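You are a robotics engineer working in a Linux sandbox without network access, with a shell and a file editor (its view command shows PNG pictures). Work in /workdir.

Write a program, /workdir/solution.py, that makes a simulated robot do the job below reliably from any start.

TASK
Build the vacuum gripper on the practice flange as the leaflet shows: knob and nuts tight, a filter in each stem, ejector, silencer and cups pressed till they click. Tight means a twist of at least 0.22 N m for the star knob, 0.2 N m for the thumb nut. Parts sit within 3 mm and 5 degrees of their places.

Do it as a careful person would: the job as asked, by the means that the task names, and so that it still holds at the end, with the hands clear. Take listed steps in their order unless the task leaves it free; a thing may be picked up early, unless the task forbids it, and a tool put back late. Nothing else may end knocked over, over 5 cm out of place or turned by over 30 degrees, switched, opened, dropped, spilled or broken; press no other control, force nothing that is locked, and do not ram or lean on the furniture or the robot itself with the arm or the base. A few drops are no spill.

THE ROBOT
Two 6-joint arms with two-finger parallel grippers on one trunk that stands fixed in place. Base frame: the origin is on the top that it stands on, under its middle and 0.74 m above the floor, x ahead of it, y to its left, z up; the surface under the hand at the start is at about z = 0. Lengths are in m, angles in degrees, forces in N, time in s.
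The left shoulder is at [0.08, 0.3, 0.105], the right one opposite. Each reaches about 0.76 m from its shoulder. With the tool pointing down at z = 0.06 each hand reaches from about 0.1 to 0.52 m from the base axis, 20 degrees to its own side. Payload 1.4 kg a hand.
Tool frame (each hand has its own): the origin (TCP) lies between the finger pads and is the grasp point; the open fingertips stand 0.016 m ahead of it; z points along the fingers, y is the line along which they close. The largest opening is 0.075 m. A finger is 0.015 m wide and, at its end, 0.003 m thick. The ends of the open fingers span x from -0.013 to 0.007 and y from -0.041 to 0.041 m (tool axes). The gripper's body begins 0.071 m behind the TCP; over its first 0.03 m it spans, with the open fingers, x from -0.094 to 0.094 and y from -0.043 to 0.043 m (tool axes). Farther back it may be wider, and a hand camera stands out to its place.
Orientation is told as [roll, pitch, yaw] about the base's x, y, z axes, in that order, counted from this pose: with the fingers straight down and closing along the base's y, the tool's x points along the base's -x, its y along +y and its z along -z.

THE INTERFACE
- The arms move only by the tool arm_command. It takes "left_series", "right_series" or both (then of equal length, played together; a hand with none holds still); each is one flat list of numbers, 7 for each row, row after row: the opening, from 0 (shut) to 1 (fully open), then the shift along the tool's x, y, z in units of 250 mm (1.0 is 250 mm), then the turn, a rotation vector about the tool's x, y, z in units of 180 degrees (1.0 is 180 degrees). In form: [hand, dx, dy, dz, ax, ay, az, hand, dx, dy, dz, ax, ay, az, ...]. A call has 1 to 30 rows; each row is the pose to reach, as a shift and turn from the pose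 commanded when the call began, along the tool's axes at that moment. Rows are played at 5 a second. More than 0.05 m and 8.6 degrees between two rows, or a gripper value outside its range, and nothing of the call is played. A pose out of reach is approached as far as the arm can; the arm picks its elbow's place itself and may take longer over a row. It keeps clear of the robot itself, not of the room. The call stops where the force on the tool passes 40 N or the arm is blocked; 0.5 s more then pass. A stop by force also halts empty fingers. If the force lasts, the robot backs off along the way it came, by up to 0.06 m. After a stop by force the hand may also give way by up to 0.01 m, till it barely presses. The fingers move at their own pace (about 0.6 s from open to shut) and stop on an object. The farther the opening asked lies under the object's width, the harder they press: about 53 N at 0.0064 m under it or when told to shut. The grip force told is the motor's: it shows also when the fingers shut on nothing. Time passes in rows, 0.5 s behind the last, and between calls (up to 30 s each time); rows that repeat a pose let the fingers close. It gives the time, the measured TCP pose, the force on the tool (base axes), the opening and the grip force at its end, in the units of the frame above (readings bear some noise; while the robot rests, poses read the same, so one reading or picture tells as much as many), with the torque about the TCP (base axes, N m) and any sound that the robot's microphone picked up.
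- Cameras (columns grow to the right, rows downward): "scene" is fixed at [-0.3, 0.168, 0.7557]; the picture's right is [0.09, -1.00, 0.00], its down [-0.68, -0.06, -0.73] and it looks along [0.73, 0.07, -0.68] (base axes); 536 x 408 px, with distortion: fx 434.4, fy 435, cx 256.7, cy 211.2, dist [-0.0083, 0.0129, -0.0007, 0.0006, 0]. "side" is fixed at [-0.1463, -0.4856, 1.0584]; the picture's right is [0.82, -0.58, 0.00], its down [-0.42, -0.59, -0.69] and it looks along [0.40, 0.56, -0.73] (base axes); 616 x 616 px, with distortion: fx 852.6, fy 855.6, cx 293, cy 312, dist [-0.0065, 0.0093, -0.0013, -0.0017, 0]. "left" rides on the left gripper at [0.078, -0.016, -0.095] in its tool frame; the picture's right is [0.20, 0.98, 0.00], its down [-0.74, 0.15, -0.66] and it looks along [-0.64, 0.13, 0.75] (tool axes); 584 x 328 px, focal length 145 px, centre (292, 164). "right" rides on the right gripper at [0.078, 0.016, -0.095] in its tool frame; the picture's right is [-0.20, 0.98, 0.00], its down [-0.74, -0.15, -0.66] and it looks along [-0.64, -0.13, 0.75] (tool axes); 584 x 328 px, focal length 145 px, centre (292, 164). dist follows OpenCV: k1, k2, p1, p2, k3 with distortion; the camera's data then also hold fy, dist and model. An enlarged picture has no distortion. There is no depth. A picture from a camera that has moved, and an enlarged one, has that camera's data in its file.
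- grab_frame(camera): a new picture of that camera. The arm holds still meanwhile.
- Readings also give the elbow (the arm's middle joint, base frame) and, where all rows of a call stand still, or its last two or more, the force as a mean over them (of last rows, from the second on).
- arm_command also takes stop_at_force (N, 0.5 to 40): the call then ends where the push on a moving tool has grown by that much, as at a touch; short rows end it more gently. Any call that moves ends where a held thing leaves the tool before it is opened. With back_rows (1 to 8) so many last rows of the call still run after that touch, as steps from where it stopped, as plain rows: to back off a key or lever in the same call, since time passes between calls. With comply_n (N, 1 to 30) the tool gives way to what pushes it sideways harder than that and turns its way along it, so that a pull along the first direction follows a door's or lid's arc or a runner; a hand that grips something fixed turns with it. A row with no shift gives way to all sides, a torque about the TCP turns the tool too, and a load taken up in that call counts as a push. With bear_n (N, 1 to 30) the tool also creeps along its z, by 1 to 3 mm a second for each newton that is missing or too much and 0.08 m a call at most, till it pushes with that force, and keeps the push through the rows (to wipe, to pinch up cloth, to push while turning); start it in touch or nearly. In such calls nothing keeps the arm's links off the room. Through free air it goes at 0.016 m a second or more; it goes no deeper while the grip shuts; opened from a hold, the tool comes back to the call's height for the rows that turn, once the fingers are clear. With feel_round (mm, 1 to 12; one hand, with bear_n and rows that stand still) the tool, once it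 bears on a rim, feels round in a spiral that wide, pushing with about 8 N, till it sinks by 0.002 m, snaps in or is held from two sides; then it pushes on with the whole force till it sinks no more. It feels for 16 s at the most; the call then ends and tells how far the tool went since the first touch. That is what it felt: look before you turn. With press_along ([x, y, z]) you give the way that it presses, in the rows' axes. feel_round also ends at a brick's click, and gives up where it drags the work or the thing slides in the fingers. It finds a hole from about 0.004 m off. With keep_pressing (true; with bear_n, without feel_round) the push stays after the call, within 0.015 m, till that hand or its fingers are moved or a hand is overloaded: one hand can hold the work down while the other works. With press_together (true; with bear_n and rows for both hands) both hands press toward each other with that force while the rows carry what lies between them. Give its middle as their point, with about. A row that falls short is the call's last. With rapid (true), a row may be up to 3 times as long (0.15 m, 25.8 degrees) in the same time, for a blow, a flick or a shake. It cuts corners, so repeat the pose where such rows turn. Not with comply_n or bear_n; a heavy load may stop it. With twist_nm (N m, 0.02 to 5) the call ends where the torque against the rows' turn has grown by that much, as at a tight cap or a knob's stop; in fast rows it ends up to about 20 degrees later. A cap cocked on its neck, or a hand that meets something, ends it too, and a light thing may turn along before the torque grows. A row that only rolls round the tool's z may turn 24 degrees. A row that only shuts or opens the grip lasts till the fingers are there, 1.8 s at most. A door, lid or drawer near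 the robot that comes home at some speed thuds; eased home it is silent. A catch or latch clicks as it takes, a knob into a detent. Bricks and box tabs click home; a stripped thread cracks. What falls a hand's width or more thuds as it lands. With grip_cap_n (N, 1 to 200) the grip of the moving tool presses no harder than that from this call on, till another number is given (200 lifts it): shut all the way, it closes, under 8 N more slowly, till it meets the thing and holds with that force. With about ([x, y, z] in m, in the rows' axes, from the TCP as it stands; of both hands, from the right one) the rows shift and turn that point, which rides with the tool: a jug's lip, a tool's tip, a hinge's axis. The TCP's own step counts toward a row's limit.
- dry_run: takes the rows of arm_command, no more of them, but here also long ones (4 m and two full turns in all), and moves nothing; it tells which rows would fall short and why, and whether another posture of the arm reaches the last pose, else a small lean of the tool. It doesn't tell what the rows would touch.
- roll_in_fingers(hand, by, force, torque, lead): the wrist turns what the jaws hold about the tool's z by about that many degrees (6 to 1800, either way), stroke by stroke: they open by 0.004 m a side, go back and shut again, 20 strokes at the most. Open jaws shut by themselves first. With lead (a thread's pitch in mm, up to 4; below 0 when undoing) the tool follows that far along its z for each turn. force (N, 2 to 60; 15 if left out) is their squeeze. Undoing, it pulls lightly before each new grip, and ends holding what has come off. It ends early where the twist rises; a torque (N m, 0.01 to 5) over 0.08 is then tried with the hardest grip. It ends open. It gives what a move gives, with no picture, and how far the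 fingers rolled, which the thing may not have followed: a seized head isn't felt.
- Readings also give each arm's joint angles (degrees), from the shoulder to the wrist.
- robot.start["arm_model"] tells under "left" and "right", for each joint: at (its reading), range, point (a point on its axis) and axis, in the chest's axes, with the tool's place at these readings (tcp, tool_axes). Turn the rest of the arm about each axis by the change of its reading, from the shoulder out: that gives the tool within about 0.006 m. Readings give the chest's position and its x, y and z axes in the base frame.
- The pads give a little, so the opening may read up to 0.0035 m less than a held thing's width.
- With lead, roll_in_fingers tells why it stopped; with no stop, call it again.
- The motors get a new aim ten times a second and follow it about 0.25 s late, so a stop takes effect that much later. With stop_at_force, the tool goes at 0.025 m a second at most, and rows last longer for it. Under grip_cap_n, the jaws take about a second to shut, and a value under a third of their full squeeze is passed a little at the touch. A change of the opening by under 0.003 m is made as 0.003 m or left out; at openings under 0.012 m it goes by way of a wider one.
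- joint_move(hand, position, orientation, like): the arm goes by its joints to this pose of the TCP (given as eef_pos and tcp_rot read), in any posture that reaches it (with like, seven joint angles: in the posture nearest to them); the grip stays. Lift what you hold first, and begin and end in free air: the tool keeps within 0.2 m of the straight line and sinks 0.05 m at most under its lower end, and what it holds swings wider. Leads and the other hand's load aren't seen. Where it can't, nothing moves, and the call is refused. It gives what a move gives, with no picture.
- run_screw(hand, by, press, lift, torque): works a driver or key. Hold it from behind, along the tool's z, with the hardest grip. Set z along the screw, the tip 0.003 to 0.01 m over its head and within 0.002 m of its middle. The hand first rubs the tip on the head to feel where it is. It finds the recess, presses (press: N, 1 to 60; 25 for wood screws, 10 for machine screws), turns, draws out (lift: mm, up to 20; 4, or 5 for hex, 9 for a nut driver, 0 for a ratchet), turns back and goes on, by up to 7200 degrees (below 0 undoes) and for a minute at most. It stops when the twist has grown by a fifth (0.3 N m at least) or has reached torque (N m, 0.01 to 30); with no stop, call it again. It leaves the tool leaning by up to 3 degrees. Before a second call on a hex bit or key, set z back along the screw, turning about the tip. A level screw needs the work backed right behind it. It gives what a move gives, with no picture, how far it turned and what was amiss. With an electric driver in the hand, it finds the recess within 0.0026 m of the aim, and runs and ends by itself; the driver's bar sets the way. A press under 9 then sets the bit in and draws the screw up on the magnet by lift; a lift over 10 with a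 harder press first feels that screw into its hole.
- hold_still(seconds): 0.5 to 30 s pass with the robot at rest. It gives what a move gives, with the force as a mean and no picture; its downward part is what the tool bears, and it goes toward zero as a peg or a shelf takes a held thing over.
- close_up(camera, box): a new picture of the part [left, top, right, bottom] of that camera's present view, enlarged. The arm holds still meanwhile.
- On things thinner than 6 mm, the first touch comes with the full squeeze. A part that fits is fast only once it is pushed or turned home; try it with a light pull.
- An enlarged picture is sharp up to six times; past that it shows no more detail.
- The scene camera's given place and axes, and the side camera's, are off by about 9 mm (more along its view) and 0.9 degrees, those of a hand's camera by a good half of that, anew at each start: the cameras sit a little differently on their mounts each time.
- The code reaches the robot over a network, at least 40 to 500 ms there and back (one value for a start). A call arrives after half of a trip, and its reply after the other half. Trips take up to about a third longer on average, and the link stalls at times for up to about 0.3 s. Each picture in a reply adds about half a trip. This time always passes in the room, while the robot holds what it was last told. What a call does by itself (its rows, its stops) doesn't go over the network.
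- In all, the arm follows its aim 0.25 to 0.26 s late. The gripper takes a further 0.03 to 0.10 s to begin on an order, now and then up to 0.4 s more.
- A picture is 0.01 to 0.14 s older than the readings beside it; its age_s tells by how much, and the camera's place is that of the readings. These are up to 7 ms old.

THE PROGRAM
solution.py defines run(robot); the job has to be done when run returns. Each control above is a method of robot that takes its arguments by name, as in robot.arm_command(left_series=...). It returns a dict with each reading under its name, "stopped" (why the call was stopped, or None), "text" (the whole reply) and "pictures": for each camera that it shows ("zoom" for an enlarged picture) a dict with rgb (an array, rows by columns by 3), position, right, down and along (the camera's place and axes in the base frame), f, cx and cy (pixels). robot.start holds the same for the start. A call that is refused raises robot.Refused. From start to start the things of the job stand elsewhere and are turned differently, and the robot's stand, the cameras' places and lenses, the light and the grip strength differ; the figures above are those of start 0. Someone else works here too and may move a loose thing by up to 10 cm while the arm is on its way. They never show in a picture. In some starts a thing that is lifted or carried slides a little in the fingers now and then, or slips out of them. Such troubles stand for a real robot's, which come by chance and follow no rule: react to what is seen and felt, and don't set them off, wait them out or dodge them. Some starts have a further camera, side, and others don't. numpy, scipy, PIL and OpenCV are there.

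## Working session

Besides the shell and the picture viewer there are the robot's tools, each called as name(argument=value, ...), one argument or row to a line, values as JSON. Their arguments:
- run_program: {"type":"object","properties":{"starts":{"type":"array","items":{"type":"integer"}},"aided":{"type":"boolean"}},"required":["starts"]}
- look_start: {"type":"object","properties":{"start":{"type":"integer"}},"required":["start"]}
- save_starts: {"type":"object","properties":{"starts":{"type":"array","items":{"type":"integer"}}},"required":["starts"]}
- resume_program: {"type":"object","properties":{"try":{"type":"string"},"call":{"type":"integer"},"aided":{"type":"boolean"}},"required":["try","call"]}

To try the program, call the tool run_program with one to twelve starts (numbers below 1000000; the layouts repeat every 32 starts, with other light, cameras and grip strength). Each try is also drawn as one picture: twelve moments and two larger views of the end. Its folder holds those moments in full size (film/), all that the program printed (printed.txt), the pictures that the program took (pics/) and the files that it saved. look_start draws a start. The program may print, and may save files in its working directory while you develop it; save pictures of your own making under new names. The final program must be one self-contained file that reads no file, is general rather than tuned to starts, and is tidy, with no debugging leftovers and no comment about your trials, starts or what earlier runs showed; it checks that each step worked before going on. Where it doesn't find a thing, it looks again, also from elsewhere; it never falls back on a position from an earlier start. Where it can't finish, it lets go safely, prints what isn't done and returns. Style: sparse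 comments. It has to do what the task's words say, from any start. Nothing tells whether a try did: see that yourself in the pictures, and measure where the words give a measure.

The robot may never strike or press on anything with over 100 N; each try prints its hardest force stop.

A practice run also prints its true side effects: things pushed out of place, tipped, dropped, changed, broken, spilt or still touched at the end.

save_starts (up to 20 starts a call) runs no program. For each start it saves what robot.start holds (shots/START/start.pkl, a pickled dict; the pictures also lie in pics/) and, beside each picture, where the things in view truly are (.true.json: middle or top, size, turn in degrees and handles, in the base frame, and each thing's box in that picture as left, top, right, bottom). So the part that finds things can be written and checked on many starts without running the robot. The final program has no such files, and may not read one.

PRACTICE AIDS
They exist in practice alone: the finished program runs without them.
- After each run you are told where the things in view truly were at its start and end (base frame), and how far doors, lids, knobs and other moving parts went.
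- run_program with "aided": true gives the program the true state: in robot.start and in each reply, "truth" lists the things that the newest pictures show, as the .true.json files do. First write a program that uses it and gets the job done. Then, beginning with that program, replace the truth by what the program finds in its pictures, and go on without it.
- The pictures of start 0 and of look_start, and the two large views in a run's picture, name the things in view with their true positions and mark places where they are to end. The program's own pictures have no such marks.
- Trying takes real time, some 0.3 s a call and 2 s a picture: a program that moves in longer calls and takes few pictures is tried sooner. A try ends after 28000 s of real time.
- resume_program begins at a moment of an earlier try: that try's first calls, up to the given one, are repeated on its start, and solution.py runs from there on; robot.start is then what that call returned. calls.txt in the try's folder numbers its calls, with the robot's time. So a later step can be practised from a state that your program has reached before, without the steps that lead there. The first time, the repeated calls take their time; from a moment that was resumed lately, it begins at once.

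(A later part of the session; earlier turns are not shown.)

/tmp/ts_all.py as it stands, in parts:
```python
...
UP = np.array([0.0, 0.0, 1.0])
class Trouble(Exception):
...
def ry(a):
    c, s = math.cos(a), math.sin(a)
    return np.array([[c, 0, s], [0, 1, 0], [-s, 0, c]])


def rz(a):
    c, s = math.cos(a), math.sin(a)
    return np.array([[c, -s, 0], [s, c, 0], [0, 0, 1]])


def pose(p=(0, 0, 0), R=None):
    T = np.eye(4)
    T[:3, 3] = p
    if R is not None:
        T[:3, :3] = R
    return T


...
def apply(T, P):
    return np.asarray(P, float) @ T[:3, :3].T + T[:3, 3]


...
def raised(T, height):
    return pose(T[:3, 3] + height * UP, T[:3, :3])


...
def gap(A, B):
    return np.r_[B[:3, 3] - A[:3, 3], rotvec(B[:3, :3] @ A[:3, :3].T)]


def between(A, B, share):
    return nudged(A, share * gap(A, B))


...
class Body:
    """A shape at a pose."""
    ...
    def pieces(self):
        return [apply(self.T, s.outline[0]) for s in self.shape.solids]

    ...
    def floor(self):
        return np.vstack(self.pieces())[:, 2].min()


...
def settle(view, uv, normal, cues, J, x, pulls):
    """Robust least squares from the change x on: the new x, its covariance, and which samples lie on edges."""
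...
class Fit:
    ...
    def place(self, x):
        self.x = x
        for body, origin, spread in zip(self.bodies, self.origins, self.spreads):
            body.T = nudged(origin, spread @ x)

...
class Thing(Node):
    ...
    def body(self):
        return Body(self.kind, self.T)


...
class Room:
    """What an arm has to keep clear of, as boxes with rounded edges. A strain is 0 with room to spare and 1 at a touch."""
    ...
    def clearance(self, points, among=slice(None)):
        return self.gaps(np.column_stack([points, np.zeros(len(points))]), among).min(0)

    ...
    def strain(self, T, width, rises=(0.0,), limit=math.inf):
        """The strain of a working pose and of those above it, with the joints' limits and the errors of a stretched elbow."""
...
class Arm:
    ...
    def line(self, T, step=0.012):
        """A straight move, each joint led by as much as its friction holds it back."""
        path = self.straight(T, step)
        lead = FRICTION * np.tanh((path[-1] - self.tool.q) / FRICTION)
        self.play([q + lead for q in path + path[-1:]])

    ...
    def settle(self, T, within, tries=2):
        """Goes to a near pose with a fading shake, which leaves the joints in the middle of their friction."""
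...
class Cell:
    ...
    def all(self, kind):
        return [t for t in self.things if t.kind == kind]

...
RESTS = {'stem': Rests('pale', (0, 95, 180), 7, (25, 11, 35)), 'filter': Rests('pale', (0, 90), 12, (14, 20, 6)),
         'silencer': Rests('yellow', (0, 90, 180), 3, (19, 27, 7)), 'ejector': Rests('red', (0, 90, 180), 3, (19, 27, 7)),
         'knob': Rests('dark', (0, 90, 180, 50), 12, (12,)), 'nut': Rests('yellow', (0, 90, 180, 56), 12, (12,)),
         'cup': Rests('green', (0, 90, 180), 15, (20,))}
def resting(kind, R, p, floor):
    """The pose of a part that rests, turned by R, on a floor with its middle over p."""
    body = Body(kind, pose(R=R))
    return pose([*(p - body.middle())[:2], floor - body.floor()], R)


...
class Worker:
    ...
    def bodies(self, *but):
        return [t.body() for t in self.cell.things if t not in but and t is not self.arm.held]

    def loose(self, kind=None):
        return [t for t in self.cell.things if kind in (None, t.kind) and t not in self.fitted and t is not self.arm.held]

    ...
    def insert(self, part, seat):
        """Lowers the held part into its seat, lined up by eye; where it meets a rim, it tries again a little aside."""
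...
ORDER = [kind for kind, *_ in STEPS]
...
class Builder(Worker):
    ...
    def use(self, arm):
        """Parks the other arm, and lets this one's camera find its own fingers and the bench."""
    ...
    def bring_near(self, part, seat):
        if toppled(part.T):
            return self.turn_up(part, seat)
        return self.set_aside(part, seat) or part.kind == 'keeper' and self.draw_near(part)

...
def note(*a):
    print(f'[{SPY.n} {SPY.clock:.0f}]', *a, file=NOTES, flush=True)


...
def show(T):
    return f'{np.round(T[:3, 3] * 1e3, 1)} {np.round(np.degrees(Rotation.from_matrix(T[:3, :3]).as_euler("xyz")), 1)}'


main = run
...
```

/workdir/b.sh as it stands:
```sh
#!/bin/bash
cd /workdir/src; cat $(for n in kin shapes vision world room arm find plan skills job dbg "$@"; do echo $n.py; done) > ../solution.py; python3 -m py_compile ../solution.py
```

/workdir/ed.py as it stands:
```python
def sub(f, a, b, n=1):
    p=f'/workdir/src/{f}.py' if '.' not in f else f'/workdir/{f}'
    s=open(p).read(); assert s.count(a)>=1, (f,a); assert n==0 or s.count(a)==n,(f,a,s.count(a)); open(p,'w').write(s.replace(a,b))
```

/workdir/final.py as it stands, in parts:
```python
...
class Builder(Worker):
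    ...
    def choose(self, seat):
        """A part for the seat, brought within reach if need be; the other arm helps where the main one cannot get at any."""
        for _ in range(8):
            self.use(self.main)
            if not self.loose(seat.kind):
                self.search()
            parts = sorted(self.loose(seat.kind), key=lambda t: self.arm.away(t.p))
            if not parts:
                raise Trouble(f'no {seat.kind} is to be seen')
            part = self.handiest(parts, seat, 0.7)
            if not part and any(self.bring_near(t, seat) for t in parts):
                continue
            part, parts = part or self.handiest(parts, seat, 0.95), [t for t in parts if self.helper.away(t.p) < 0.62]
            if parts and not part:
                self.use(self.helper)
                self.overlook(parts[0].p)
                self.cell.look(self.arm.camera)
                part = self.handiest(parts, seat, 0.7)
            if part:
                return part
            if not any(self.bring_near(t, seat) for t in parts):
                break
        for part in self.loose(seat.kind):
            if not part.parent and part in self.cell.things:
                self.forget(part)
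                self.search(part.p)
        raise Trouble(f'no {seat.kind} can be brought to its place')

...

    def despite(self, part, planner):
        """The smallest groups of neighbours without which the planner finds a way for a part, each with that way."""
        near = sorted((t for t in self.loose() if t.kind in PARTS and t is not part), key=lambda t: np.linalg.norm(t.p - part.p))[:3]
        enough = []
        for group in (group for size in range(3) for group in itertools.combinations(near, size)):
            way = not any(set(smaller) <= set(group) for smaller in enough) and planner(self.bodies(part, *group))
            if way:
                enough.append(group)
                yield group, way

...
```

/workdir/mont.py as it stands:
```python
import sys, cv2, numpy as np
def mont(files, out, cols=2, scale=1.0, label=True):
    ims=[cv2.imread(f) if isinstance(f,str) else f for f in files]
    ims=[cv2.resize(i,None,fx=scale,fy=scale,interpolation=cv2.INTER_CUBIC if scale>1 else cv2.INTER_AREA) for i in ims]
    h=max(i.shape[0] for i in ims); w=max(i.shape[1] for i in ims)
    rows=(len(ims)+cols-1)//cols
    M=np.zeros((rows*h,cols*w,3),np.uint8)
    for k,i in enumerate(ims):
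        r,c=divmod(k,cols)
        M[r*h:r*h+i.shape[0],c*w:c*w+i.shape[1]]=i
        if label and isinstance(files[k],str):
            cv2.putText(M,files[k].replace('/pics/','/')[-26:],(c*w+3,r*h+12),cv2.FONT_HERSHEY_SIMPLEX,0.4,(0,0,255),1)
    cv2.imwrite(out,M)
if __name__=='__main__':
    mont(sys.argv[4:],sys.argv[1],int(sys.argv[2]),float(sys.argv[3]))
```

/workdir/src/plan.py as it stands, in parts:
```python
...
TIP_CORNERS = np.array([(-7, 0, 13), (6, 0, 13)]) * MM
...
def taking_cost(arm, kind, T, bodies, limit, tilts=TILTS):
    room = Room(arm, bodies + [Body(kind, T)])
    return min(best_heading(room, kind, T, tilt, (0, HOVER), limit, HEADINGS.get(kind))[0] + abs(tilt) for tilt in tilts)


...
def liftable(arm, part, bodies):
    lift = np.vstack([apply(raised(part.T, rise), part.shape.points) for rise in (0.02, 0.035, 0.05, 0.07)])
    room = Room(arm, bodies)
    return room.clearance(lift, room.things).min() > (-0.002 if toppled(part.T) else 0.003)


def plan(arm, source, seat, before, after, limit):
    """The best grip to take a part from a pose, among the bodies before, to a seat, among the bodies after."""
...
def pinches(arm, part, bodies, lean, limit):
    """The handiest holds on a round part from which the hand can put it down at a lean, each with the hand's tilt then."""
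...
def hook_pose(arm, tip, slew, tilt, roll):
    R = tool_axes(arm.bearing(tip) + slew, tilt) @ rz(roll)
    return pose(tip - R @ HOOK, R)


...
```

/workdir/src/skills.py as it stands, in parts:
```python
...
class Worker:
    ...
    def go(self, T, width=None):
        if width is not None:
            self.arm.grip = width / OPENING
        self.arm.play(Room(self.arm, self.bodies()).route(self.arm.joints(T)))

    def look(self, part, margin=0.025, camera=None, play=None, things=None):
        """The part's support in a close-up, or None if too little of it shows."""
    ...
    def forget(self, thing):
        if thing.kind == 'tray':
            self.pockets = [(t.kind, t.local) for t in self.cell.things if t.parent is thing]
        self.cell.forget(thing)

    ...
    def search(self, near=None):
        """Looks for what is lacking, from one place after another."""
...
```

```bash
cd /workdir && for d in runs/05[2-9]_* runs/06*; do [ -f $d/notes.txt ] && grep -H "left the tool\|left the fingers" $d/notes.txt | grep TROUBLE | sed 's/.notes.txt:/ /; s/TROUBLE.*//' | while read a n t; do n=${n#[}; echo -n "$a $n: "; awk -v n=$n '{k=substr($1,2)+0} k>n && /found /{print; exit}' $a/notes.txt; done; done 2>/dev/null | cut -c1-150; grep -l "Giving up" runs/0[4-6]*/printed.txt | while read f; do echo $f $(tail -2 $f | head -1 | cut -c1-70); done
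```

```text
runs/052_start103 129: [140 184] found stray filter [236.7 -83.2  -0.3] [0. 0. 0.]
runs/052_start103 293: [303 477] found stray stem [457.6  88.9  23. ] [0. 0. 0.]
runs/052_start103 438: [446 666] found stray nut [78.8  8.4 16.2] [ 180.    0. -180.]
runs/052_start103 584: [593 945] found stray nut [175.4  62.5  16.2] [-180.    0. -180.]
runs/052_start103 602: [611 996] found stray nut [175.3  64.   16.2] [-180.    0. -180.]
runs/052_start103 1042: [1051 1795] found stray cup [242.3  86.1   0.3] [0. 0. 0.]
runs/056_start114 92: [98 130] found keeper left [383.9 581.2   1.6] [  0.4  -0.1 130.8]
runs/056_start116 107: [113 151] found frame left [530.1 411.2   0. ] [  -0.    -0.1 -128.9]
runs/057_start121 586: [595 1128] found stray silencer [259.1 -80.2  22.5] [-178.5   89.1  148.4]
runs/059_start123 91: [100 169] found keeper left [815.7 324.   11.4] [ -0.1  -0.4 149. ]
runs/063_start157 135: [141 206] found frame left [539.4 464.6   0.1] [  -0.    -0.  -160.5]
runs/063_start157 399: [405 666] found keeper left [423.6 419.5   0.7] [ 0.2 -0.4 96.8]
runs/063_start162 383: [389 694] found keeper left [265.1 415.1   1. ] [  0.3  -0.  118.1]
runs/063_start315 412: [418 776] found keeper left [336.8 409.5   0.6] [ 0.2 -0.3 96.5]
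runs/064_start170 382: [391 676] found stray nut [410.5 314.9  16. ] [180.   0. 180.]
runs/065_start180 400: [409 665] found stray nut [135.7  98.5   0.1] [0. 0. 0.]
runs/065_start181 525: [534 896] found stray nut [249.4 279.   -0.3] [0. 0. 0.]
runs/065_start188 64: [70 87] found keeper left [633.4 392.9   0.5] [  0.2  -0.1 106. ]
runs/065_start189 261: [271 522] found stray stem [415.4  -8.5  14.4] [0. 0. 0.]
runs/065_start189 327: [337 639] found stray stem [410.9 126.3  14.8] [180.   85.2 -90.4]
runs/041_start64/printed.txt Giving up: the cup could not be fitted. Not fitted: cup.
runs/041_start76/printed.txt Giving up: the silencer could not be fitted. Not fitted: silencer, eje
runs/041_start84/printed.txt Giving up: the nut could not be fitted. Not fitted: nut, silencer, eje
runs/041_start88/printed.txt Giving up: the keeper could not be fitted. Not fitted: keeper, nut, nu
runs/041_start89/printed.txt Giving up: the cup could not be fitted. Not fitted: cup, cup.
runs/041_start94/printed.txt Giving up: the keeper could not be fitted. Not fitted: keeper, nut, nu
runs/052_start101/printed.txt Giving up: the ejector could not be fitted. Not fitted: ejector, filte
runs/056_start113/printed.txt Giving up: the stem could not be fitted. Not fitted: stem, stem, keepe
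runs/057_start120/printed.txt Giving up: the cup could not be fitted. Not fitted: cup, cup, cup, cup
runs/057_start123/printed.txt Giving up: the keeper could not be fitted. Not fitted: keeper, nut, nu
runs/057_start126/printed.txt Giving up: the filter could not be fitted. Not fitted: filter, cup, cu
runs/065_start189/printed.txt Giving up: the stem could not be fitted. Not fitted: stem, keeper, kee
```

```bash
cd /workdir && rm -f v/*.png; ls runs/065_start189/fits | sed -n '/^038/p;/^033[4-7]/p' | head -30; python3 mont.py v/m.png 3 0.6 runs/065_start189/fits/0337_0.jpg runs/065_start189/fits/0380_0.jpg runs/065_start189/fits/0410_0.jpg
```

```text
0336_0.jpg
0337_0.jpg
0380_0.jpg
0389_0.jpg
```

```bash
cd /workdir && cp -r src old/src_065 && cat >> src/plan.py <<'E'


def openness(room, p):
    """How much room there is over a place on the bench, less what it lacks of the arm's easy reach."""
    away = room.arm.cell.main.away(p)
    return min(0.06, room.clearance(p * [1, 1, 0] + np.outer([0.01, 0.05, 0.08], UP)).min()) - max(0, 0.4 * (away - 0.44), 0.24 - away)


def shove_poses(arm, tip, way, angles, lift):
    """The nearly shut hand over the place where it starts a shove, at that place, halfway and at the end, and drawn off."""
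    T = hook_pose(arm, tip, *angles)
    off = lift * UP - (0.04 - lift) * T[:3, 2]
    return [pose(shift) @ T for shift in (off, 0 * way, way / 2, way, way + off)]


def plan_shove(arm, part, bodies):
    """The hand's poses for shoving a part that no grip gets at toward the open, or None."""
    room, around = Room(arm, bodies), Room(arm, bodies + [part])
    points, middle, ways = apply(part.T, part.shape.points), part.middle(), []
    for heading, length in itertools.product(np.radians(np.arange(0, 360, 20)), (0.03, 0.06)):
        d = rz(heading)[:, 0]
        margins = [room.clearance(points + share * length * d + 0.003 * UP).min() for share in (0, 0.25, 0.5, 0.75, 1)]
        gain = openness(room, middle + length * d) - openness(room, middle)
        if gain > 0.008 and min(margins) > min(margins[0], 0.004) - 0.001:
            ways.append((-gain, heading, length))
    for limit, (_, heading, length) in itertools.product((0.6, 0.9), sorted(ways)):
        d = rz(heading)[:, 0]
        for back, angles, lift in itertools.product((0.012, 0.022, 0.034), SHOVE_ANGLES, (0.04, 0)):
            tip = [*(middle + (((points - middle) @ d).min() - back) * d)[:2], part.floor() + 0.008]
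            poses = shove_poses(arm, np.array(tip), (length + back - 0.005) * d, angles, lift)
            if all((around if k < 2 else room).strain(poses[k], SHOVE_OPENING) < limit for k in (1, 0, 3, 2, 4)):
                return poses
    return None
E
python3 - <<'E'
import sys; sys.path.insert(0,'/workdir')
from ed import sub
sub('plan', "TIP_CORNERS =", "SHOVE_ANGLES = np.radians(list(itertools.product((0, -20, 20, -45, 45), (15, 30, -10, 45, 55, 65), (0, -45, 45, -85, 85))))\nSHOVE_OPENING = 0.004\nTIP_CORNERS =")
E
cat > /tmp/a.py <<'E'
import sys
sys.argv=['ts.py','065_start189','none']; exec(open('/workdir/ts.py').read())
b=g['restore']('065_start189',360); b.cell.main=b.main
part=b.loose('stem')[0]
for a in b.cell.arms:
    for o in b.cell.arms: o.parked=False
    t=time.time(); ps=plan_shove(a,part.body(),b.bodies(part)); print(a.hand,time.time()-t, ps and [show(p) for p in ps])
E
python3 /tmp/a.py
```

```text
left 0.5268135070800781 ['[382.6 147.9  60.1] [-172.9   -7.1   64.9]', '[382.6 147.9  20.1] [-172.9   -7.1   64.9]', '[414.1 136.4  20.1] [-172.9   -7.1   64.9]', '[445.5 125.   20.1] [-172.9   -7.1   64.9]', '[445.5 125.   60.1] [-172.9   -7.1   64.9]']
right 0.20603561401367188 ['[379.  146.7  59. ] [150.1   2.5 128.8]', '[379.  146.7  19. ] [150.1   2.5 128.8]', '[410.5 135.2  19. ] [150.1   2.5 128.8]', '[442.  123.8  19. ] [150.1   2.5 128.8]', '[442.  123.8  59. ] [150.1   2.5 128.8]']
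```

```bash
cd /workdir && python3 - <<'E'
import re
s=open('src/plan.py').read()
i=s.index('def openness')
s=s[:i]+'''def openness(room, p):
    """How much room there is over a place on the bench, less how far it lies out of the nearer arm's easy reach."""
    away = min(arm.away(p) for arm in room.arm.cell.arms)
    return min(0.06, room.clearance(p * [1, 1, 0] + np.outer([0.01, 0.05, 0.08], UP)).min()) - max(0, 0.4 * (away - 0.44), 0.24 - away)


def plan_shove(arm, part, bodies):
    """The hand's poses for shoving a part that no grip gets at toward the open: over the start, along the way, drawn off."""
    room, around = Room(arm, bodies), Room(arm, bodies + [part])
    points, middle, ways = apply(part.T, part.shape.points), part.middle(), []
    for heading, length in itertools.product(np.radians(np.arange(0, 360, 20)), (0.03, 0.06)):
        d = rz(heading)[:, 0]
        margins = [room.clearance(points + s * d + 0.003 * UP).min() for s in np.linspace(0, length, 5)]
        gain = openness(room, middle + length * d) - openness(room, middle)
        if gain > 0.008 and min(margins) > min(margins[0], 0.004) - 0.001:
            ways.append((-gain, heading, length))
    for limit, (_, heading, length) in itertools.product((0.6, 0.9), sorted(ways)):
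        d = rz(heading)[:, 0]
        for back, angles in itertools.product((0.012, 0.022, 0.034), SHOVE_ANGLES):
            tip = (middle + (((points - middle) @ d).min() - back) * d) * [1, 1, 0] + (part.floor() + 0.008) * UP
            T = hook_pose(arm, tip, *angles)
            path = [pose(s * d) @ T for s in np.linspace(0, length + back - 0.005, 7)]
            if around.strain(T, 0) < limit and all(room.strain(U, 0) < limit for U in path[:0:-1]):
                for off in (0.05 * UP, 0.015 * UP - 0.05 * T[:3, 2]):
                    if all(around.strain(pose(s * off) @ U, 0) < limit for s in (0.3, 0.6, 1) for U in (T, path[-1])):
                        return [pose(off) @ T, *path, pose(off) @ path[-1]]
    return None
'''
s=s.replace("SHOVE_OPENING = 0.004\n","")
open('src/plan.py','w').write(s)
E
cat > sv.py <<'E'
import sys
kind,lean=sys.argv[1],int(sys.argv[2])
sys.argv=['ts.py','065_start189','none']; exec(open('/workdir/ts.py').read())
b=g['restore']('065_start189',360); g['note']=lambda *a:None
fl=b.fitted[0]
for o in b.cell.arms: o.parked=False
seat=[s for s in b.seats if s.kind==kind][-1]
base=[fl.body()]+[t.body() for t in b.cell.all('tray')]+[Body(s.kind,s.T) for s in b.seats if s is not seat and ORDER.index(s.kind)<=ORDER.index(kind)]
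rng=np.random.default_rng(1)
def ok(part):
    for a in b.cell.arms:
        if a.away(part.middle())>0.62: continue
        if not liftable(a,part,base): return False
        if lean==0:
            if taking_cost(a,kind,part.T,base,0.85)<math.inf: return True
        elif any(pinches(a,part,base,l,0.9) for l in (0,RESTS[kind].leans[1])): return True
    return False
t=time.time()
for y in np.arange(0.15,-0.2,-0.03):
    row=''
    for x in np.arange(-0.21,0.22,0.03):
        p=apply(fl.T,[x,y,0]); part=Body(kind,resting(kind,rz(rng.uniform(0,6.3))@ry(math.radians(lean)),p,0))
        if Room(b.main,base).clearance(apply(part.T,part.shape.points)).min()<0: row+=' #'; continue
        if ok(part): row+=' .'; continue
        r='X'
        for step in (1,2,3):
            ps=None
            for a in b.cell.arms:
                ps=ps or a.away(p)<0.75 and plan_shove(a,part,base)
            if not ps: break
            d=ps[-2][:3,3]-ps[1][:3,3]; part=Body(kind,pose(d*(1-0.01/np.linalg.norm(d)))@part.T); r='x'
            if ok(part): r=str(step); break
        row+=' '+r
    print('%5.2f'%y,row,flush=True)
print(kind,lean,time.time()-t)
E
(timeout 560 python3 sv.py stem 95 > /tmp/s1.txt 2>&1 & timeout 560 python3 sv.py nut 0 > /tmp/s2.txt 2>&1; wait); cat /tmp/s1.txt /tmp/s2.txt
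```

```text
 0.15  3 2 1 . 1 . . . . . . # # # #
 0.12  1 . 1 2 2 1 1 X X . . # # # #
 0.09  2 . X 3 X 1 . 1 . . . . # # #
 0.06  1 1 2 x X X # # # # 1 . . . .
 0.03  2 1 1 3 X # # # # # 1 1 . . .
 0.00  1 1 . 2 X # # # # # 2 1 . . .
-0.03  1 2 . 2 X # # # # # 1 1 . . .
-0.06  . . . 1 1 # # # # X 1 . . . .
-0.09  . . . . 1 . 1 . . . 1 . . . .
-0.12  . . . . . . . . . . . . . . .
-0.15  . . . . . . . . . . . . . . .
-0.18  . . . . . . . . . . . . . . .
stem 95 417.03673028945923
 0.15  1 1 . . . . . . . . . . # # #
 0.12  1 . . . . . . . . . . . # # #
 0.09  . . . 1 . . . . . . . . # # #
 0.06  . . . 1 X # # # # # 1 . . . .
 0.03  . . . 1 X # # # # # 1 . . . .
 0.00  . . . 1 X # # # # # 2 . . . .
-0.03  . . . . X # # # # # 1 . . . .
-0.06  . . . . 1 # # # # # 1 . . . .
-0.09  . . . . . . . . . . . . . . .
-0.12  . . . . . . . . . . . . . . .
-0.15  . . . . . . . . . . . . . . .
-0.18  . . . . . . . . . . . . . . .
nut 0 287.1126546859741
```

```bash
cd /workdir && python3 - <<'E'
import sys; sys.path.insert(0,'/workdir')
from ed import sub
s=open('src/plan.py').read()
i=s.index('def plan_shove')
s=s[:i]+'''def shove_ways(room, part):
    """The directions and lengths by which a part could slide toward the open, the most useful first."""
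    points, middle, ways = apply(part.T, part.shape.points) + 0.003 * UP, part.middle(), []
    for heading, length in itertools.product(np.radians(np.arange(0, 360, 20)), (0.03, 0.06)):
        d = rz(heading)[:, 0]
        margins = [room.clearance(points + s * d).min() for s in np.linspace(0, length, 5)]
        gain = openness(room, middle + length * d) - openness(room, middle)
        if gain > 0.008 and min(margins) > min(margins[0], 0.004) - 0.001:
            ways.append((-gain, heading, length))
    return [(rz(heading)[:, 0], length) for _, heading, length in sorted(ways)]


def plan_shove(arm, part, bodies):
    """The shut hand's poses for shoving a part toward the open, from over the start till it is drawn off; or None."""
    room, around, middle = Room(arm, bodies), Room(arm, bodies + [part]), part.middle() * [1, 1, 0]
    points, floor = np.vstack(part.pieces()) - middle, part.floor()
    for limit, (d, length) in itertools.product((0.6, 0.9), shove_ways(room, part)):
        rear = (points[np.abs(points @ np.cross(UP, d)) < 0.008] @ d).min()
        for back, angles in itertools.product((0.013, 0.023, 0.035), SHOVE_ANGLES):
            T = hook_pose(arm, middle + (rear - back) * d, *angles)
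            T = raised(T, floor + 0.004 - apply(T, TIP_CORNERS)[:, 2].min())
            path = [pose(s * d) @ T for s in np.linspace(0, length + back - 0.005, 7)]
            if around.strain(T, 0) < limit and all(room.strain(U, 0) < limit for U in path[:0:-1]):
                for off in (0.05 * UP, 0.015 * UP - 0.05 * T[:3, 2]):
                    if all(around.strain(pose(s * off) @ U, 0) < limit for s in (0.3, 0.6, 1) for U in (T, path[-1])):
                        return [pose(off) @ T, *path, pose(off) @ path[-1]]
    return None
'''
open('src/plan.py','w').write(s)
open('src/skills.py','a').write('''
    def shove(self, part, poses, planned):
        """Pushes a part along the bench with the shut fingertips; the poses hold for its planned place."""
        arm = self.arm

        def shifted(T):
            shift = (part.p - planned) * [1, 1, 0]
            if np.linalg.norm(shift) > 0.012:
                raise Trouble(f'the {part.kind} has shifted')
            return pose(shift) @ T

        self.go(shifted(poses[0]), 0)
        self.look(part, 0.055)
        arm.settle(shifted(between(*poses[:2], 0.4)), 0.002)
        self.look(part, 0.04)
        for T in poses[1:]:
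            arm.line(shifted(T), 0.006)
            note('  shoved', gap(arm.T, shifted(T))[:3] * 1e3, arm.force)
        self.forget(part)
        self.search(poses[-2][:3, 3])
''')
sub('job', """            if not any(self.bring_near(t, seat) for t in parts):
                break
""", """            if not any(self.bring_near(t, seat) for t in parts) and not self.dislodge(seat.kind):
                break
""")
sub('job', """    def despite(self""", """    def dislodge(self, kind):
        \"\"\"Shoves a part that no grip gets at into the open. False if neither arm can.\"\"\"
        for arm, part in itertools.product((self.main, self.helper), self.loose(kind)):
            planned = part.p
            poses = not part.parent and arm.away(planned) < 0.75 and plan_shove(arm, part.body(), self.bodies(part))
            if poses:
                note('shove', arm.hand, part.kind, show(part.T), show(poses[1]), '->', show(poses[-2]))
                self.use(arm)
                self.shove(part, poses, planned)
                return True
        return False

    def despite(self""")
E
grep -n "def p\b" -A3 src/world.py; echo "065_start189 360" > resume.txt; ./b.sh r; sed -n 355,365p runs/065_start189/calls.txt | cut -c1-100
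```

```text
17:    def p(self):
18-        return self.T[:3, 3]
19-
20-    def motion(self, n, at):
355 672.7 s arm_command
356 673.9 s arm_command
357 675.2 s arm_command
358 676.5 s arm_command
359 678.4 s arm_command
360 678.8 s close_up
361 693.4 s arm_command
362 695.5 s arm_command
363 699.4 s arm_command
364 703.7 s arm_command
365 705.0 s arm_command
```

```bash
cd /workdir && cat src/world.py
```

```text
# ---------------------------------------------------------------- one Kalman filter over arms, cameras and things

class Node:
    """A pose, local to a parent's; its six error terms are a shift and a turn in the parent's axes."""
    size = 6

    def __init__(self, local, parent=None):
        self.local, self.parent = local, parent

    @property
    def T(self):
        return self.local if self.parent is None else self.parent.T @ self.local

    @property
    def p(self):
        return self.T[:3, 3]

    def motion(self, n, at):
        """Shift (of the point at) and turn of this node for each term of the state."""
        J = np.zeros((6, n)) if self.parent is None else self.parent.motion(n, at)
        R = np.eye(3) if self.parent is None else self.parent.T[:3, :3]
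        J[:, self.terms] = np.hstack([np.vstack([R, 0 * R]), turns(R.T, at - self.p)])
        return J

    def correct(self, x):
        self.local = nudged(self.local, x)


def turns(axes, arms):
    return np.hstack([np.cross(axes, arms), axes]).T


class Thing(Node):
    def __init__(self, kind, local, parent=None):
        super().__init__(local, parent)
        self.kind, self.shape = kind, SHAPES[kind]

    def body(self):
        return Body(self.kind, self.T)


class Camera(Node):
    def __init__(self, name, picture, parent=None):
        self.name, self.lens = name, View(picture)
        self.mount = self.lens.T
        if parent:
            self.mount = pose(camera_place(name), parent.read[:3, :3].T @ self.lens.T[:3, :3])
            self.offset = self.lens.T[:3, 3] - apply(parent.read, camera_place(name))
        super().__init__(self.mount, parent)

    def reading(self, view):
        """The tool's reading when a hand's picture was taken; the two differ by an offset in base axes."""
        T = view.T @ inv(self.mount)
        self.offset += 0.3 * np.clip(T[:3, 3] - self.parent.read[:3, 3] - self.offset, -0.0005, 0.0005)
        return pose(T[:3, 3] - self.offset, T[:3, :3])

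    def box(self, points, most):
        """The part of the picture that holds the points, enlarged so many times at most."""
        lens = self.lens
        size = np.array([lens.w, lens.h])
        uv = np.clip(lens.pixels(apply(inv(self.T), points)), 0, size)
        extent = size * np.clip((np.ptp(uv, axis=0) / size).max(), 1 / most, 1)
        corner = np.clip((uv.min(0) + uv.max(0) - extent) / 2, 0, size - extent)
        return [int(round(v)) for v in (*corner, *(corner + extent))]


MID = np.radians([0, 45, 80, 45, 0, 0])
STRAIGHTEST = math.radians(22)
MASSES = np.array([[0, 0, 0, 0], [1, 0.8, 0.4, 0.7], [0, 1.4, 0.7, 1.2], [0, 0, 2.4, 4.2], [0, 0, 0, 10], [0, 0, 0, 0]])
WOBBLE = np.diag(spread(0.9, 0.8, 0.2, 0.2))


class Tool(Node):
    """The true tool pose. Terms: a shift that the joints make up, the base's lean, the joints' offsets,
    gains and sags, and a wobble that fades as the arm moves."""
    size = 30
    prior = np.concatenate([np.diag(spread(3.5, 3.5, 0.8, 0.6)), np.radians([1.0, 1.0, 1.2, 2.5, 1.8, 2]), np.full(6, 0.004),
                            np.radians([0, 0.7, 0.7, 0.7, 0.5, 0]), WOBBLE])

    def __init__(self, hand, read, q):
        super().__init__(None)
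        self.hand, self.values = hand, np.zeros(self.size)
        self.set_reading(read, q)

    def first_spread(self):
        """Whatever the joints' errors, the tool at first lies within millimetres of its reading."""
        S = np.diag(self.prior)
        S[:3, 3:24] -= self.own_motion(self.p)[:3, 3:24] * self.prior[3:24]
        return S

    def joint_terms(self, q):
        points, axes, T = chain(self.hand, q)
        J = turns(axes, T[:3, 3] - points)
        shift = np.linalg.solve(J.T @ J + 0.011 ** 2 * np.eye(6), J.T[:, :3])
        arms = MASSES @ np.vstack([points[2:5], apply(T, [-CRANK, 0, -0.1])]) - MASSES.sum(1)[:, None] * points
        sag = arms[:, 0] * axes[:, 1] - arms[:, 1] * axes[:, 0]
        return np.hstack([shift, np.zeros((6, 3)), np.eye(6), np.diag(q - MID), np.diag(sag)])

    def true_joints(self, q):
        return q + self.joint_terms(q) @ self.values[:24]

    def model(self, q):
        T = forward(self.hand, self.true_joints(q))
        return nudged(nudged(T, np.r_[0, 0, 0, self.values[3:6]], foot(self.hand)), self.values[24:])

    def set_reading(self, read, q):
        self.read, self.q = read, q
        self.local = self.model(q) @ inv(forward(self.hand, q)) @ read

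    def joints_for(self, T):
        """The joint readings at which the tool truly has this pose, or None."""
        goal = inverse(self.hand, nudged(nudged(T, -self.values[24:]), np.r_[0, 0, 0, -self.values[3:6]], foot(self.hand)))
        if goal is None or goal[2] < STRAIGHTEST:
            return None
        q = goal + max(0, 0.8 - goal[2]) * np.array([0, -0.5, 1, -0.5, 0, 0])
        for turn in range(24):
            miss = goal - self.true_joints(q)
            q = q + (miss if turn < 5 else miss / 2)
            if np.abs(miss).max() < 3e-4:
                return q
        return None

    def own_motion(self, at):
        points, axes, _ = chain(self.hand, self.true_joints(self.q))
        J = turns(axes, at - points) @ self.joint_terms(self.q)
        J[:, 3:6] = turns(np.eye(3), at - foot(self.hand))
        return np.hstack([J, np.eye(6)[:, :3], turns(np.eye(3), at - self.p)])

    def motion(self, n, at):
        J = np.zeros((6, n))
        J[:, self.terms] = self.own_motion(at)
        return J

    def correct(self, x):
        self.values = self.values + x
        self.set_reading(self.read, self.q)


class Belief:
    def __init__(self):
        self.nodes, self.P = [], np.zeros((0, 0))

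    def add(self, node, spread):
        n = len(self.P)
        node.terms = slice(n, n + node.size)
        self.nodes.append(node)
        self.P = np.pad(self.P, (0, node.size))
        self.loosen(node, spread)
        return node

    def loosen(self, node, spread):
        self.P[node.terms, node.terms] += spread @ spread.T

    def remove(self, node):
        keep = np.r_[:node.terms.start, node.terms.stop:len(self.P)]
        self.P, self.nodes = self.P[np.ix_(keep, keep)], [n for n in self.nodes if n is not node]
        for later in self.nodes:
            if later.terms.start > node.terms.start:
                later.terms = slice(later.terms.start - node.size, later.terms.stop - node.size)

    def sighted(self, node, camera, oblong):
        """A new node on the table was placed by a camera's picture, so it shares that camera's errors."""
        J, sight = camera.motion(len(self.P), node.p), node.p - camera.p
        A = np.eye(len(self.P))
        A[node.terms] += np.vstack([J[:3] - np.outer(sight / sight[2], J[2]), 0 * J[:2], oblong * J[5]])
        self.P = A @ self.P @ A.T

    def attach(self, node, parent, local, spread):
        node.parent, node.local = parent, local
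        self.P[node.terms], self.P[:, node.terms] = 0, 0
        self.loosen(node, spread)

    def moved(self, tool, read, q):
        way = np.abs(q - tool.q) @ [0.45, 0.45, 0.35, 0.2, 0.15, 0.08]
        keep = math.exp(-way / 0.25 - 0.03 * min(1.0, way / 0.002))
        wobble = slice(tool.terms.stop - 6, tool.terms.stop)
        self.P[wobble] *= keep
        self.P[:, wobble] *= keep
        self.P[wobble, wobble] += np.diag((1 - keep ** 2) * WOBBLE ** 2)
        tool.values[-6:] *= keep
        tool.set_reading(read, q)

    def fit(self, view, things, others, wide):
        """Fits things to a view within the present doubt; the result can then be accepted."""
        camera = view.camera
        view.T = camera.T
        J = np.vstack([t.motion(len(self.P), t.p) - camera.motion(len(self.P), t.p) for t in things])
        C = J @ self.P @ J.T
        for k, thing in enumerate(things):
            sight = np.r_[thing.p - camera.p, 0, 0, 0]
            floor = spread(0.08, 0.08, 0.1, 0.05)
            C[6 * k:6 * k + 6, 6 * k:6 * k + 6] += floor @ floor + np.outer(sight, sight) * 0.002 ** 2
        root = np.linalg.cholesky(C)
        fit = Fit(view, [t.body() for t in things], root, others, wide)
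        fit.gain = np.linalg.solve(root, J @ self.P).T
        return fit

    def accept(self, fit):
        x = fit.gain @ fit.x
        self.P = self.P - fit.gain @ (np.eye(len(fit.x)) - fit.cov) @ fit.gain.T
        for node in self.nodes:
            node.correct(x[node.terms])
```

resume_program(
  try="065_start189",
  call=360,
)

```text
start 189: the program ran to its end; ended at 2589 s after 1192 calls; force stops 0; side effects: none; picture: runs/066_start189/film.png
truly, at the start (base frame, m): gripper frame middle [0.543, 0.462, 0.02], turned -160.0 degrees; cup stem middle [0.454, 0.022, 0.029], turned -142.0 degrees; filter middle [0.423, 0.062, 0.016], turned -142.0 degrees; cup stem middle [0.416, -0.007, 0.029], turned -142.0 degrees; filter middle [0.385, 0.032, 0.016], turned -142.0 degrees; cup stem middle [0.378, -0.037, 0.029], turned -142.0 degrees; filter middle [0.347, 0.002, 0.016], turned -142.0 degrees; cup stem middle [0.34, -0.067, 0.029], turned -142.0 degrees; filter middle [0.309, -0.027, 0.016], turned -142.0 degrees; keeper plate middle [0.663, 0.348, 0.016], turned -23.0 degrees; keeper plate middle [0.729, 0.32, 0.016], turned -23.0 degrees; star knob middle [0.244, 0.278, 0.008], turned -116.0 degrees; suction cup middle [0.345, 0.194, 0.018], turned -145.0 degrees; suction cup middle [0.326, 0.114, 0.018], turned -114.0 degrees; suction cup middle [0.149, 0.122, 0.018], turned -106.0 degrees; suction cup middle [0.202, 0.018, 0.018], turned -164.0 degrees
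truly, at the end (base frame, m): gripper frame middle [0.451, 0.26, 0.062], turned -135.0 degrees; cup stem middle [0.425, 0.163, 0.073], turned -126.0 degrees; filter middle [0.423, 0.062, 0.016], turned -142.0 degrees; cup stem middle [0.477, 0.356, 0.073], turned -95.0 degrees; filter middle [0.385, 0.032, 0.016], turned -142.0 degrees; cup stem middle [0.452, 0.155, 0.013], turned 65.0 degrees; filter middle [0.347, 0.002, 0.016], turned -142.0 degrees; cup stem middle [0.548, 0.286, 0.073], turned -91.0 degrees; filter middle [0.309, -0.027, 0.016], turned -142.0 degrees; keeper plate middle [0.368, 0.333, 0.004], turned -72.0 degrees; keeper plate middle [0.367, 0.557, 0.004], turned -50.0 degrees; star knob middle [0.451, 0.26, 0.066], turned -94.0 degrees; suction cup middle [0.237, 0.47, 0.018], turned -81.0 degrees; suction cup middle [0.326, 0.114, 0.018], turned -114.0 degrees; suction cup middle [0.149, 0.122, 0.018], turned -106.0 degrees; suction cup middle [0.202, 0.018, 0.018], turned -164.0 degrees
stem: no stem is to be seen
stem: no stem is to be seen
stem: no stem is to be seen
stem: no stem is to be seen
stem: no stem is to be seen
stem: no stem is to be seen
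stem: no stem is to be seen
stem: no stem is to be seen
giving up the stem could not be fitted
calls 1552 real 2193 cpu 917
```

```bash
cd /workdir; grep -v "candidate\|route\|   look\|stroke \|guess\|patch\|loosened\|slid\|  at " runs/066_start189/notes.txt | head -40 | cut -c1-220; grep -v "route\|   look" runs/066_start189/notes.txt | sed -n 20,110p | cut -c1-160; ls runs/066_start189/fits | head -70 | tr '\n' ' '
```

```text
[360 0] ===== stem 5 real 0 cpu 1
[371 710] shove left stem [410.8 126.7  14.8] [180.   85.2 -90.5] [380.6 147.1  16.1] [150.1   2.5 114.7] -> [465.2 116.3  16.1] [150.1   2.5 114.7]
[385 754]   shoved [ 0.4   0.6  -0.05] [-0.3 -0.6  0.1]
[386 756]   shoved [ 0.21 -1.79 -0.35] [-0.3  0.  -0.5]
[387 758]   shoved [ 0.06 -1.51  0.45] [-0.4 -0.4 -0.1]
[388 759]   shoved [-0.18 -0.96 -1.23] [-0.9  1.2  0.2]
[389 761]   shoved [ 0.56 -1.03 -3.51] [-0.2 -0.8 -0.8]
[390 763]   shoved [-0.14 -1.03 -2.07] [-1.   0.1 -0.2]
[391 764]   shoved [-0.25 -0.26 -0.32] [ 0.  -0.5 -0.2]
[392 767]   shoved [-1.63  0.39 -0.02] [ 0.1 -0.1  0.3]
[394 770] leaflet left 0.39 [  0. 290.   0.] [ 0.   0.  -0.5]
[400 777] leaflet side 0.50 [  4. 292.   0.] [0. 0. 0.]
[401 777] gone keeper [329.3 391.3   0.1] [  0.  -0. 108.]
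[408 789] leaflet scene 0.53 [  4. 290.   0.] [0. 0. 0.]
[416 807] leaflet left 0.48 [  0. 290.   0.] [0. 0. 0.]
[422 815] leaflet side 0.50 [  4. 292.   0.] [0. 0. 0.]
[423 815] found keeper side [366.9 329.1   6.9] [  0.   -0.5 108.1]
[426 815] leaflet scene 0.54 [  4. 290.   0.] [0. 0. 0.]
[433 836] leaflet left 0.23 [  0. 284.   0.] [0.  0.  2.5]
[438 836] leaflet side 0.50 [  4. 292.   0.] [0. 0. 0.]
[441 836] leaflet scene 0.43 [  4. 290.   0.] [0. 0. 0.]
[444 852] leaflet left 0.38 [  0. 288.   0.] [ 0.   0.  -1.5]
[451 861] leaflet side 0.51 [  4. 292.   0.] [0. 0. 0.]
[457 871] leaflet scene 0.53 [  4. 290.   0.] [0. 0. 0.]
[460 880] leaflet left 0.00 [-114.  180.    0.] [0.  0.  6.5]
[463 880] leaflet side 0.50 [  4. 292.   0.] [0. 0. 0.]
[465 880] leaflet scene 0.62 [  4. 290.   0.] [0. 0. 0.]
[662 1188] TROUBLE no stem is to be seen
[790 1394] TROUBLE no stem is to be seen
[914 1580] TROUBLE no stem is to be seen
[1038 1785] TROUBLE no stem is to be seen
[1166 1982] TROUBLE no stem is to be seen
[1293 2182] TROUBLE no stem is to be seen
[1420 2379] TROUBLE no stem is to be seen
[1548 2581] TROUBLE no stem is to be seen
[399 777]      guess 0.86/160 41 [424.76 162.94  73.33] lean 0 yaw 0
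[399 777]      guess 0.57/75 -2 [430.59 161.72  70.9 ] lean 96 yaw -10
[400 777] leaflet side 0.50 [  4. 292.   0.] [0. 0. 0.]
[401 777]    loosened keeper 0.00 -> 0.00
[401 777] gone keeper [329.3 391.3   0.1] [  0.  -0. 108.]
[401 777]    candidate keeper [778.4 791.2   0. ] [ 0.  0. 45.] 0.54
[403 777]    patch stem [460. 144.  15.] 0.29
[404 777]      guess 0.74/97 6 [451.1  153.22  15.88] lean 95 yaw 138
[404 777]      guess 0.75/96 14 [451.86 154.53  13.11] lean 95 yaw 138
[404 777]      guess 0.47/94 -12 [449.39 156.55  13.1 ] lean 95 yaw 139
[407 789]      guess 0.84/119 19 [424.58 163.08  73.57] lean 0 yaw 0
[407 789]      guess 0.83/115 26 [424.69 163.06  73.37] lean 0 yaw 0
[407 789]      guess 0.33/54 -14 [423.3  160.35  82.54] lean 180 yaw 0
[408 789] leaflet scene 0.53 [  4. 290.   0.] [0. 0. 0.]
[408 789]    candidate keeper [940.9 622.4   0. ] [ 0.  0. 45.] 0.53
[410 789]    patch stem [462. 142.  15.] 0.16
[411 789]      guess 0.35/31 -10 [482.06 153.36  13.79] lean 94 yaw 39
[411 789]      guess 0.74/96 13 [419.1  161.85  82.86] lean 0 yaw 0
[411 789]      guess 0.78/67 12 [424.93 162.81  72.97] lean 0 yaw 0
[414 801]      guess 0.81/172 22 [424.74 162.88  73.49] lean 0 yaw 0
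[414 801]      guess 0.94/84 29 [424.83 162.84  73.38] lean 0 yaw 0
[414 801]      guess 0.61/66 0 [430.9  162.45  71.06] lean 95 yaw -6
[416 807] leaflet left 0.48 [  0. 290.   0.] [0. 0. 0.]
[417 807]    patch stem [466. 144.  15.] 0.22
[417 807]    patch stem [638. 306.  15.] 0.21
[418 807]      guess 0.34/56 -19 [446.21 156.05  25.04] lean 0 yaw 0
[418 807]      guess 0.69/93 8 [452.05 154.58  13.13] lean 95 yaw 138
[418 807]      guess 0.54/52 -3 [442.86 144.01  13.05] lean 93 yaw -132
[421 815]      guess 0.88/116 23 [424.63 162.93  73.64] lean 0 yaw 0
[421 815]      guess 0.86/114 30 [424.92 162.88  73.07] lean 0 yaw 0
[421 815]      guess 0.42/50 -9 [424.75 162.91  83.  ] lean 180 yaw 0
[422 815] leaflet side 0.50 [  4. 292.   0.] [0. 0. 0.]
[422 815]    candidate keeper [365.8 328.5   0. ] [  0.   0. 105.] 0.75
[422 815]    candidate keeper [778.4 791.2   0. ] [ 0.  0. 45.] 0.54
[423 815] found keeper side [366.9 329.1   6.9] [  0.   -0.5 108.1]
[424 815]    patch stem [460. 142.  15.] 0.26
[425 815]      guess 0.56/81 -10 [452.31 160.87  13.93] lean 88 yaw 148
[425 815]      guess 0.55/40 -2 [452.55 167.2   13.06] lean 95 yaw 6
[425 815]      guess 0.49/41 -5 [455.37 157.43  25.03] lean 180 yaw 0
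[426 815] leaflet scene 0.54 [  4. 290.   0.] [0. 0. 0.]
[427 815]    patch stem [466. 148.  15.] 0.11
[428 815]      guess 0.75/106 7 [419.01 161.94  82.68] lean 0 yaw 0
[428 815]      guess 0.77/103 17 [424.78 162.9   72.96] lean 0 yaw 0
[428 815]      guess 0.75/106 15 [418.91 161.92  82.85] lean 0 yaw 0
[431 831]      guess 0.81/176 23 [424.67 162.93  73.5 ] lean 0 yaw 0
[431 831]      guess 0.91/153 47 [424.79 162.88  73.34] lean 0 yaw 0
[431 831]      guess 0.58/66 -2 [430.79 162.51  71.09] lean 95 yaw -5
[433 836] leaflet left 0.23 [  0. 284.   0.] [0.  0.  2.5]
[434 836]    patch stem [426. 154.  15.] 0.15
[434 836]    patch stem [322.  22.  15.] 0.08
[434 836]    patch stem [396.  80.  15.] 0.08
[436 836]      guess 0.25/89 -39 [321.82  -4.33  12.82] lean 97 yaw -11
[436 836]      guess 0.08/119 -61 [317.1    5.98  27.03] lean 95 yaw 0
[436 836]      guess 0.01/107 -63 [317.1    5.98  27.03] lean 95 yaw -30
[437 836]      guess 0.34/128 -44 [406.83  72.21  12.28] lean 98 yaw 39
[437 836]      guess 0.00/112 -67 [396.04  77.18  25.  ] lean 180 yaw 0
[437 836]      guess 0.01/177 -105 [396.04  77.18  25.  ] lean 0 yaw 0
[438 836] leaflet side 0.50 [  4. 292.   0.] [0. 0. 0.]
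[439 836]    patch stem [454. 138.  15.] 0.09
[440 836]      guess 0.71/56 2 [451.68 160.38  14.37] lean 89 yaw 149
[440 836]      guess 0.79/38 7 [451.65 160.93  13.05] lean 92 yaw 149
[440 836]      guess 0.47/32 -4 [449.16 153.4   24.99] lean 0 yaw 0
[441 836] leaflet scene 0.43 [  4. 290.   0.] [0. 0. 0.]
[444 852] leaflet left 0.38 [  0. 288.   0.] [ 0.   0.  -1.5]
[445 852]    patch stem [426. 298.  15.] 0.29
[445 852]    patch stem [462. 162.  15.] 0.17
[445 852]    patch stem [390. 268.  15.] 0.14
[445 852]    patch stem [528.  70.  15.] 0.09
[446 852]      guess 0.38/63 -19 [436.46 282.65  23.66] lean 97 yaw 164
[446 852]      guess 0.46/50 -7 [441.11 280.57  21.07] lean 96 yaw 140
[446 852]      guess 0.44/57 -9 [436.51 283.03  21.03] lean 95 yaw 121
[447 852]      guess 0.78/175 18 [424.61 163.09  73.5 ] lean 0 yaw 0
[447 852]      guess 0.89/141 41 [424.64 163.05  73.45] lean 0 yaw 0
[447 852]      guess 0.38/68 -15 [428.09 159.3   71.21] lean 96 yaw -41
[450 861]      guess 0.78/178 18 [424.68 162.97  73.63] lean 0 yaw 0
[450 861]      guess 0.91/87 27 [424.81 162.93  73.46] lean 0 yaw 0
[450 861]      guess 0.48/97 -11 [430.83 161.82  70.96] lean 96 yaw -9
[451 861] leaflet side 0.51 [  4. 292.   0.] [0. 0. 0.]
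[452 861]    patch stem [458. 146.  15.] 0.25
[453 861]      guess 0.77/96 9 [451.33 153.62  15.4 ] lean 95 yaw 138
[453 861]      guess 0.61/82 1 [442.52 162.3   13.09] lean 92 yaw -37
[453 861]      guess 0.45/94 -14 [450.3  156.07  13.09] lean 95 yaw 138
[456 871]      guess 0.86/128 23 [424.65 163.01  73.63] lean 0 yaw 0
[456 871]      guess 0.83/127 29 [424.89 162.96  73.11] lean 0 yaw 0
[456 871]      guess 0.45/80 -12 [433.11 169.02  70.79] lean 95 yaw 24
[457 871] leaflet scene 0.53 [  4. 290.   0.] [0. 0. 0.]
[460 880] leaflet left 0.00 [-114.  180.    0.] [0.  0.  6.5]
[461 880]    patch stem [298.  14.  15.] 0.23
[462 880]      guess 0.40/112 -31 [304.06 -11.43  24.52] lean 180 yaw 0
[462 880]      guess 0.12/96 -46 [301.87  -7.94  27.03] lean 95 yaw -60
[462 880]      guess 0.26/147 -50 [297.17  -1.77  27.02] lean 95 yaw 32
0366_0.jpg 0368_0.jpg 0369_0.jpg 0371_0.jpg 0377_0.jpg 0379_0.jpg 0380_0.jpg 0382_0.jpg 0384_0.jpg 0394_0.jpg 0395_0.jpg 0398_0.jpg 0400_0.jpg 0401_0.jpg 0402_0.jpg 0403_0.jpg 0406_0.jpg 0408_0.jpg 0409_0.jpg 0410_0.jpg 0413_0.jpg 0416_0.jpg 0417_0.jpg 0420_0.jpg 0422_0.jpg 0423_0.jpg 0424_0.jpg 0426_0.jpg 0427_0.jpg 0430_0.jpg 0433_0.jpg 0434_0.jpg 0438_0.jpg 0439_0.jpg 0441_0.jpg 0442_0.jpg 0444_0.jpg 0445_0.jpg 0449_0.jpg 0451_0.jpg 0452_0.jpg 0455_0.jpg 0457_0.jpg 0458_0.jpg 0460_0.jpg 0461_0.jpg 0463_0.jpg 0464_0.jpg 0465_0.jpg 0466_0.jpg 0468_0.jpg 0469_0.jpg 0472_0.jpg 0473_0.jpg 0474_0.jpg 0475_0.jpg 0478_0.jpg 0479_0.jpg 0483_0.jpg 0484_0.jpg 0485_0.jpg 0486_0.jpg 0488_0.jpg 0489_0.jpg 0490_0.jpg 0492_0.jpg 0493_0.jpg 0495_0.jpg 0496_0.jpg 0501_0.jpg 
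```

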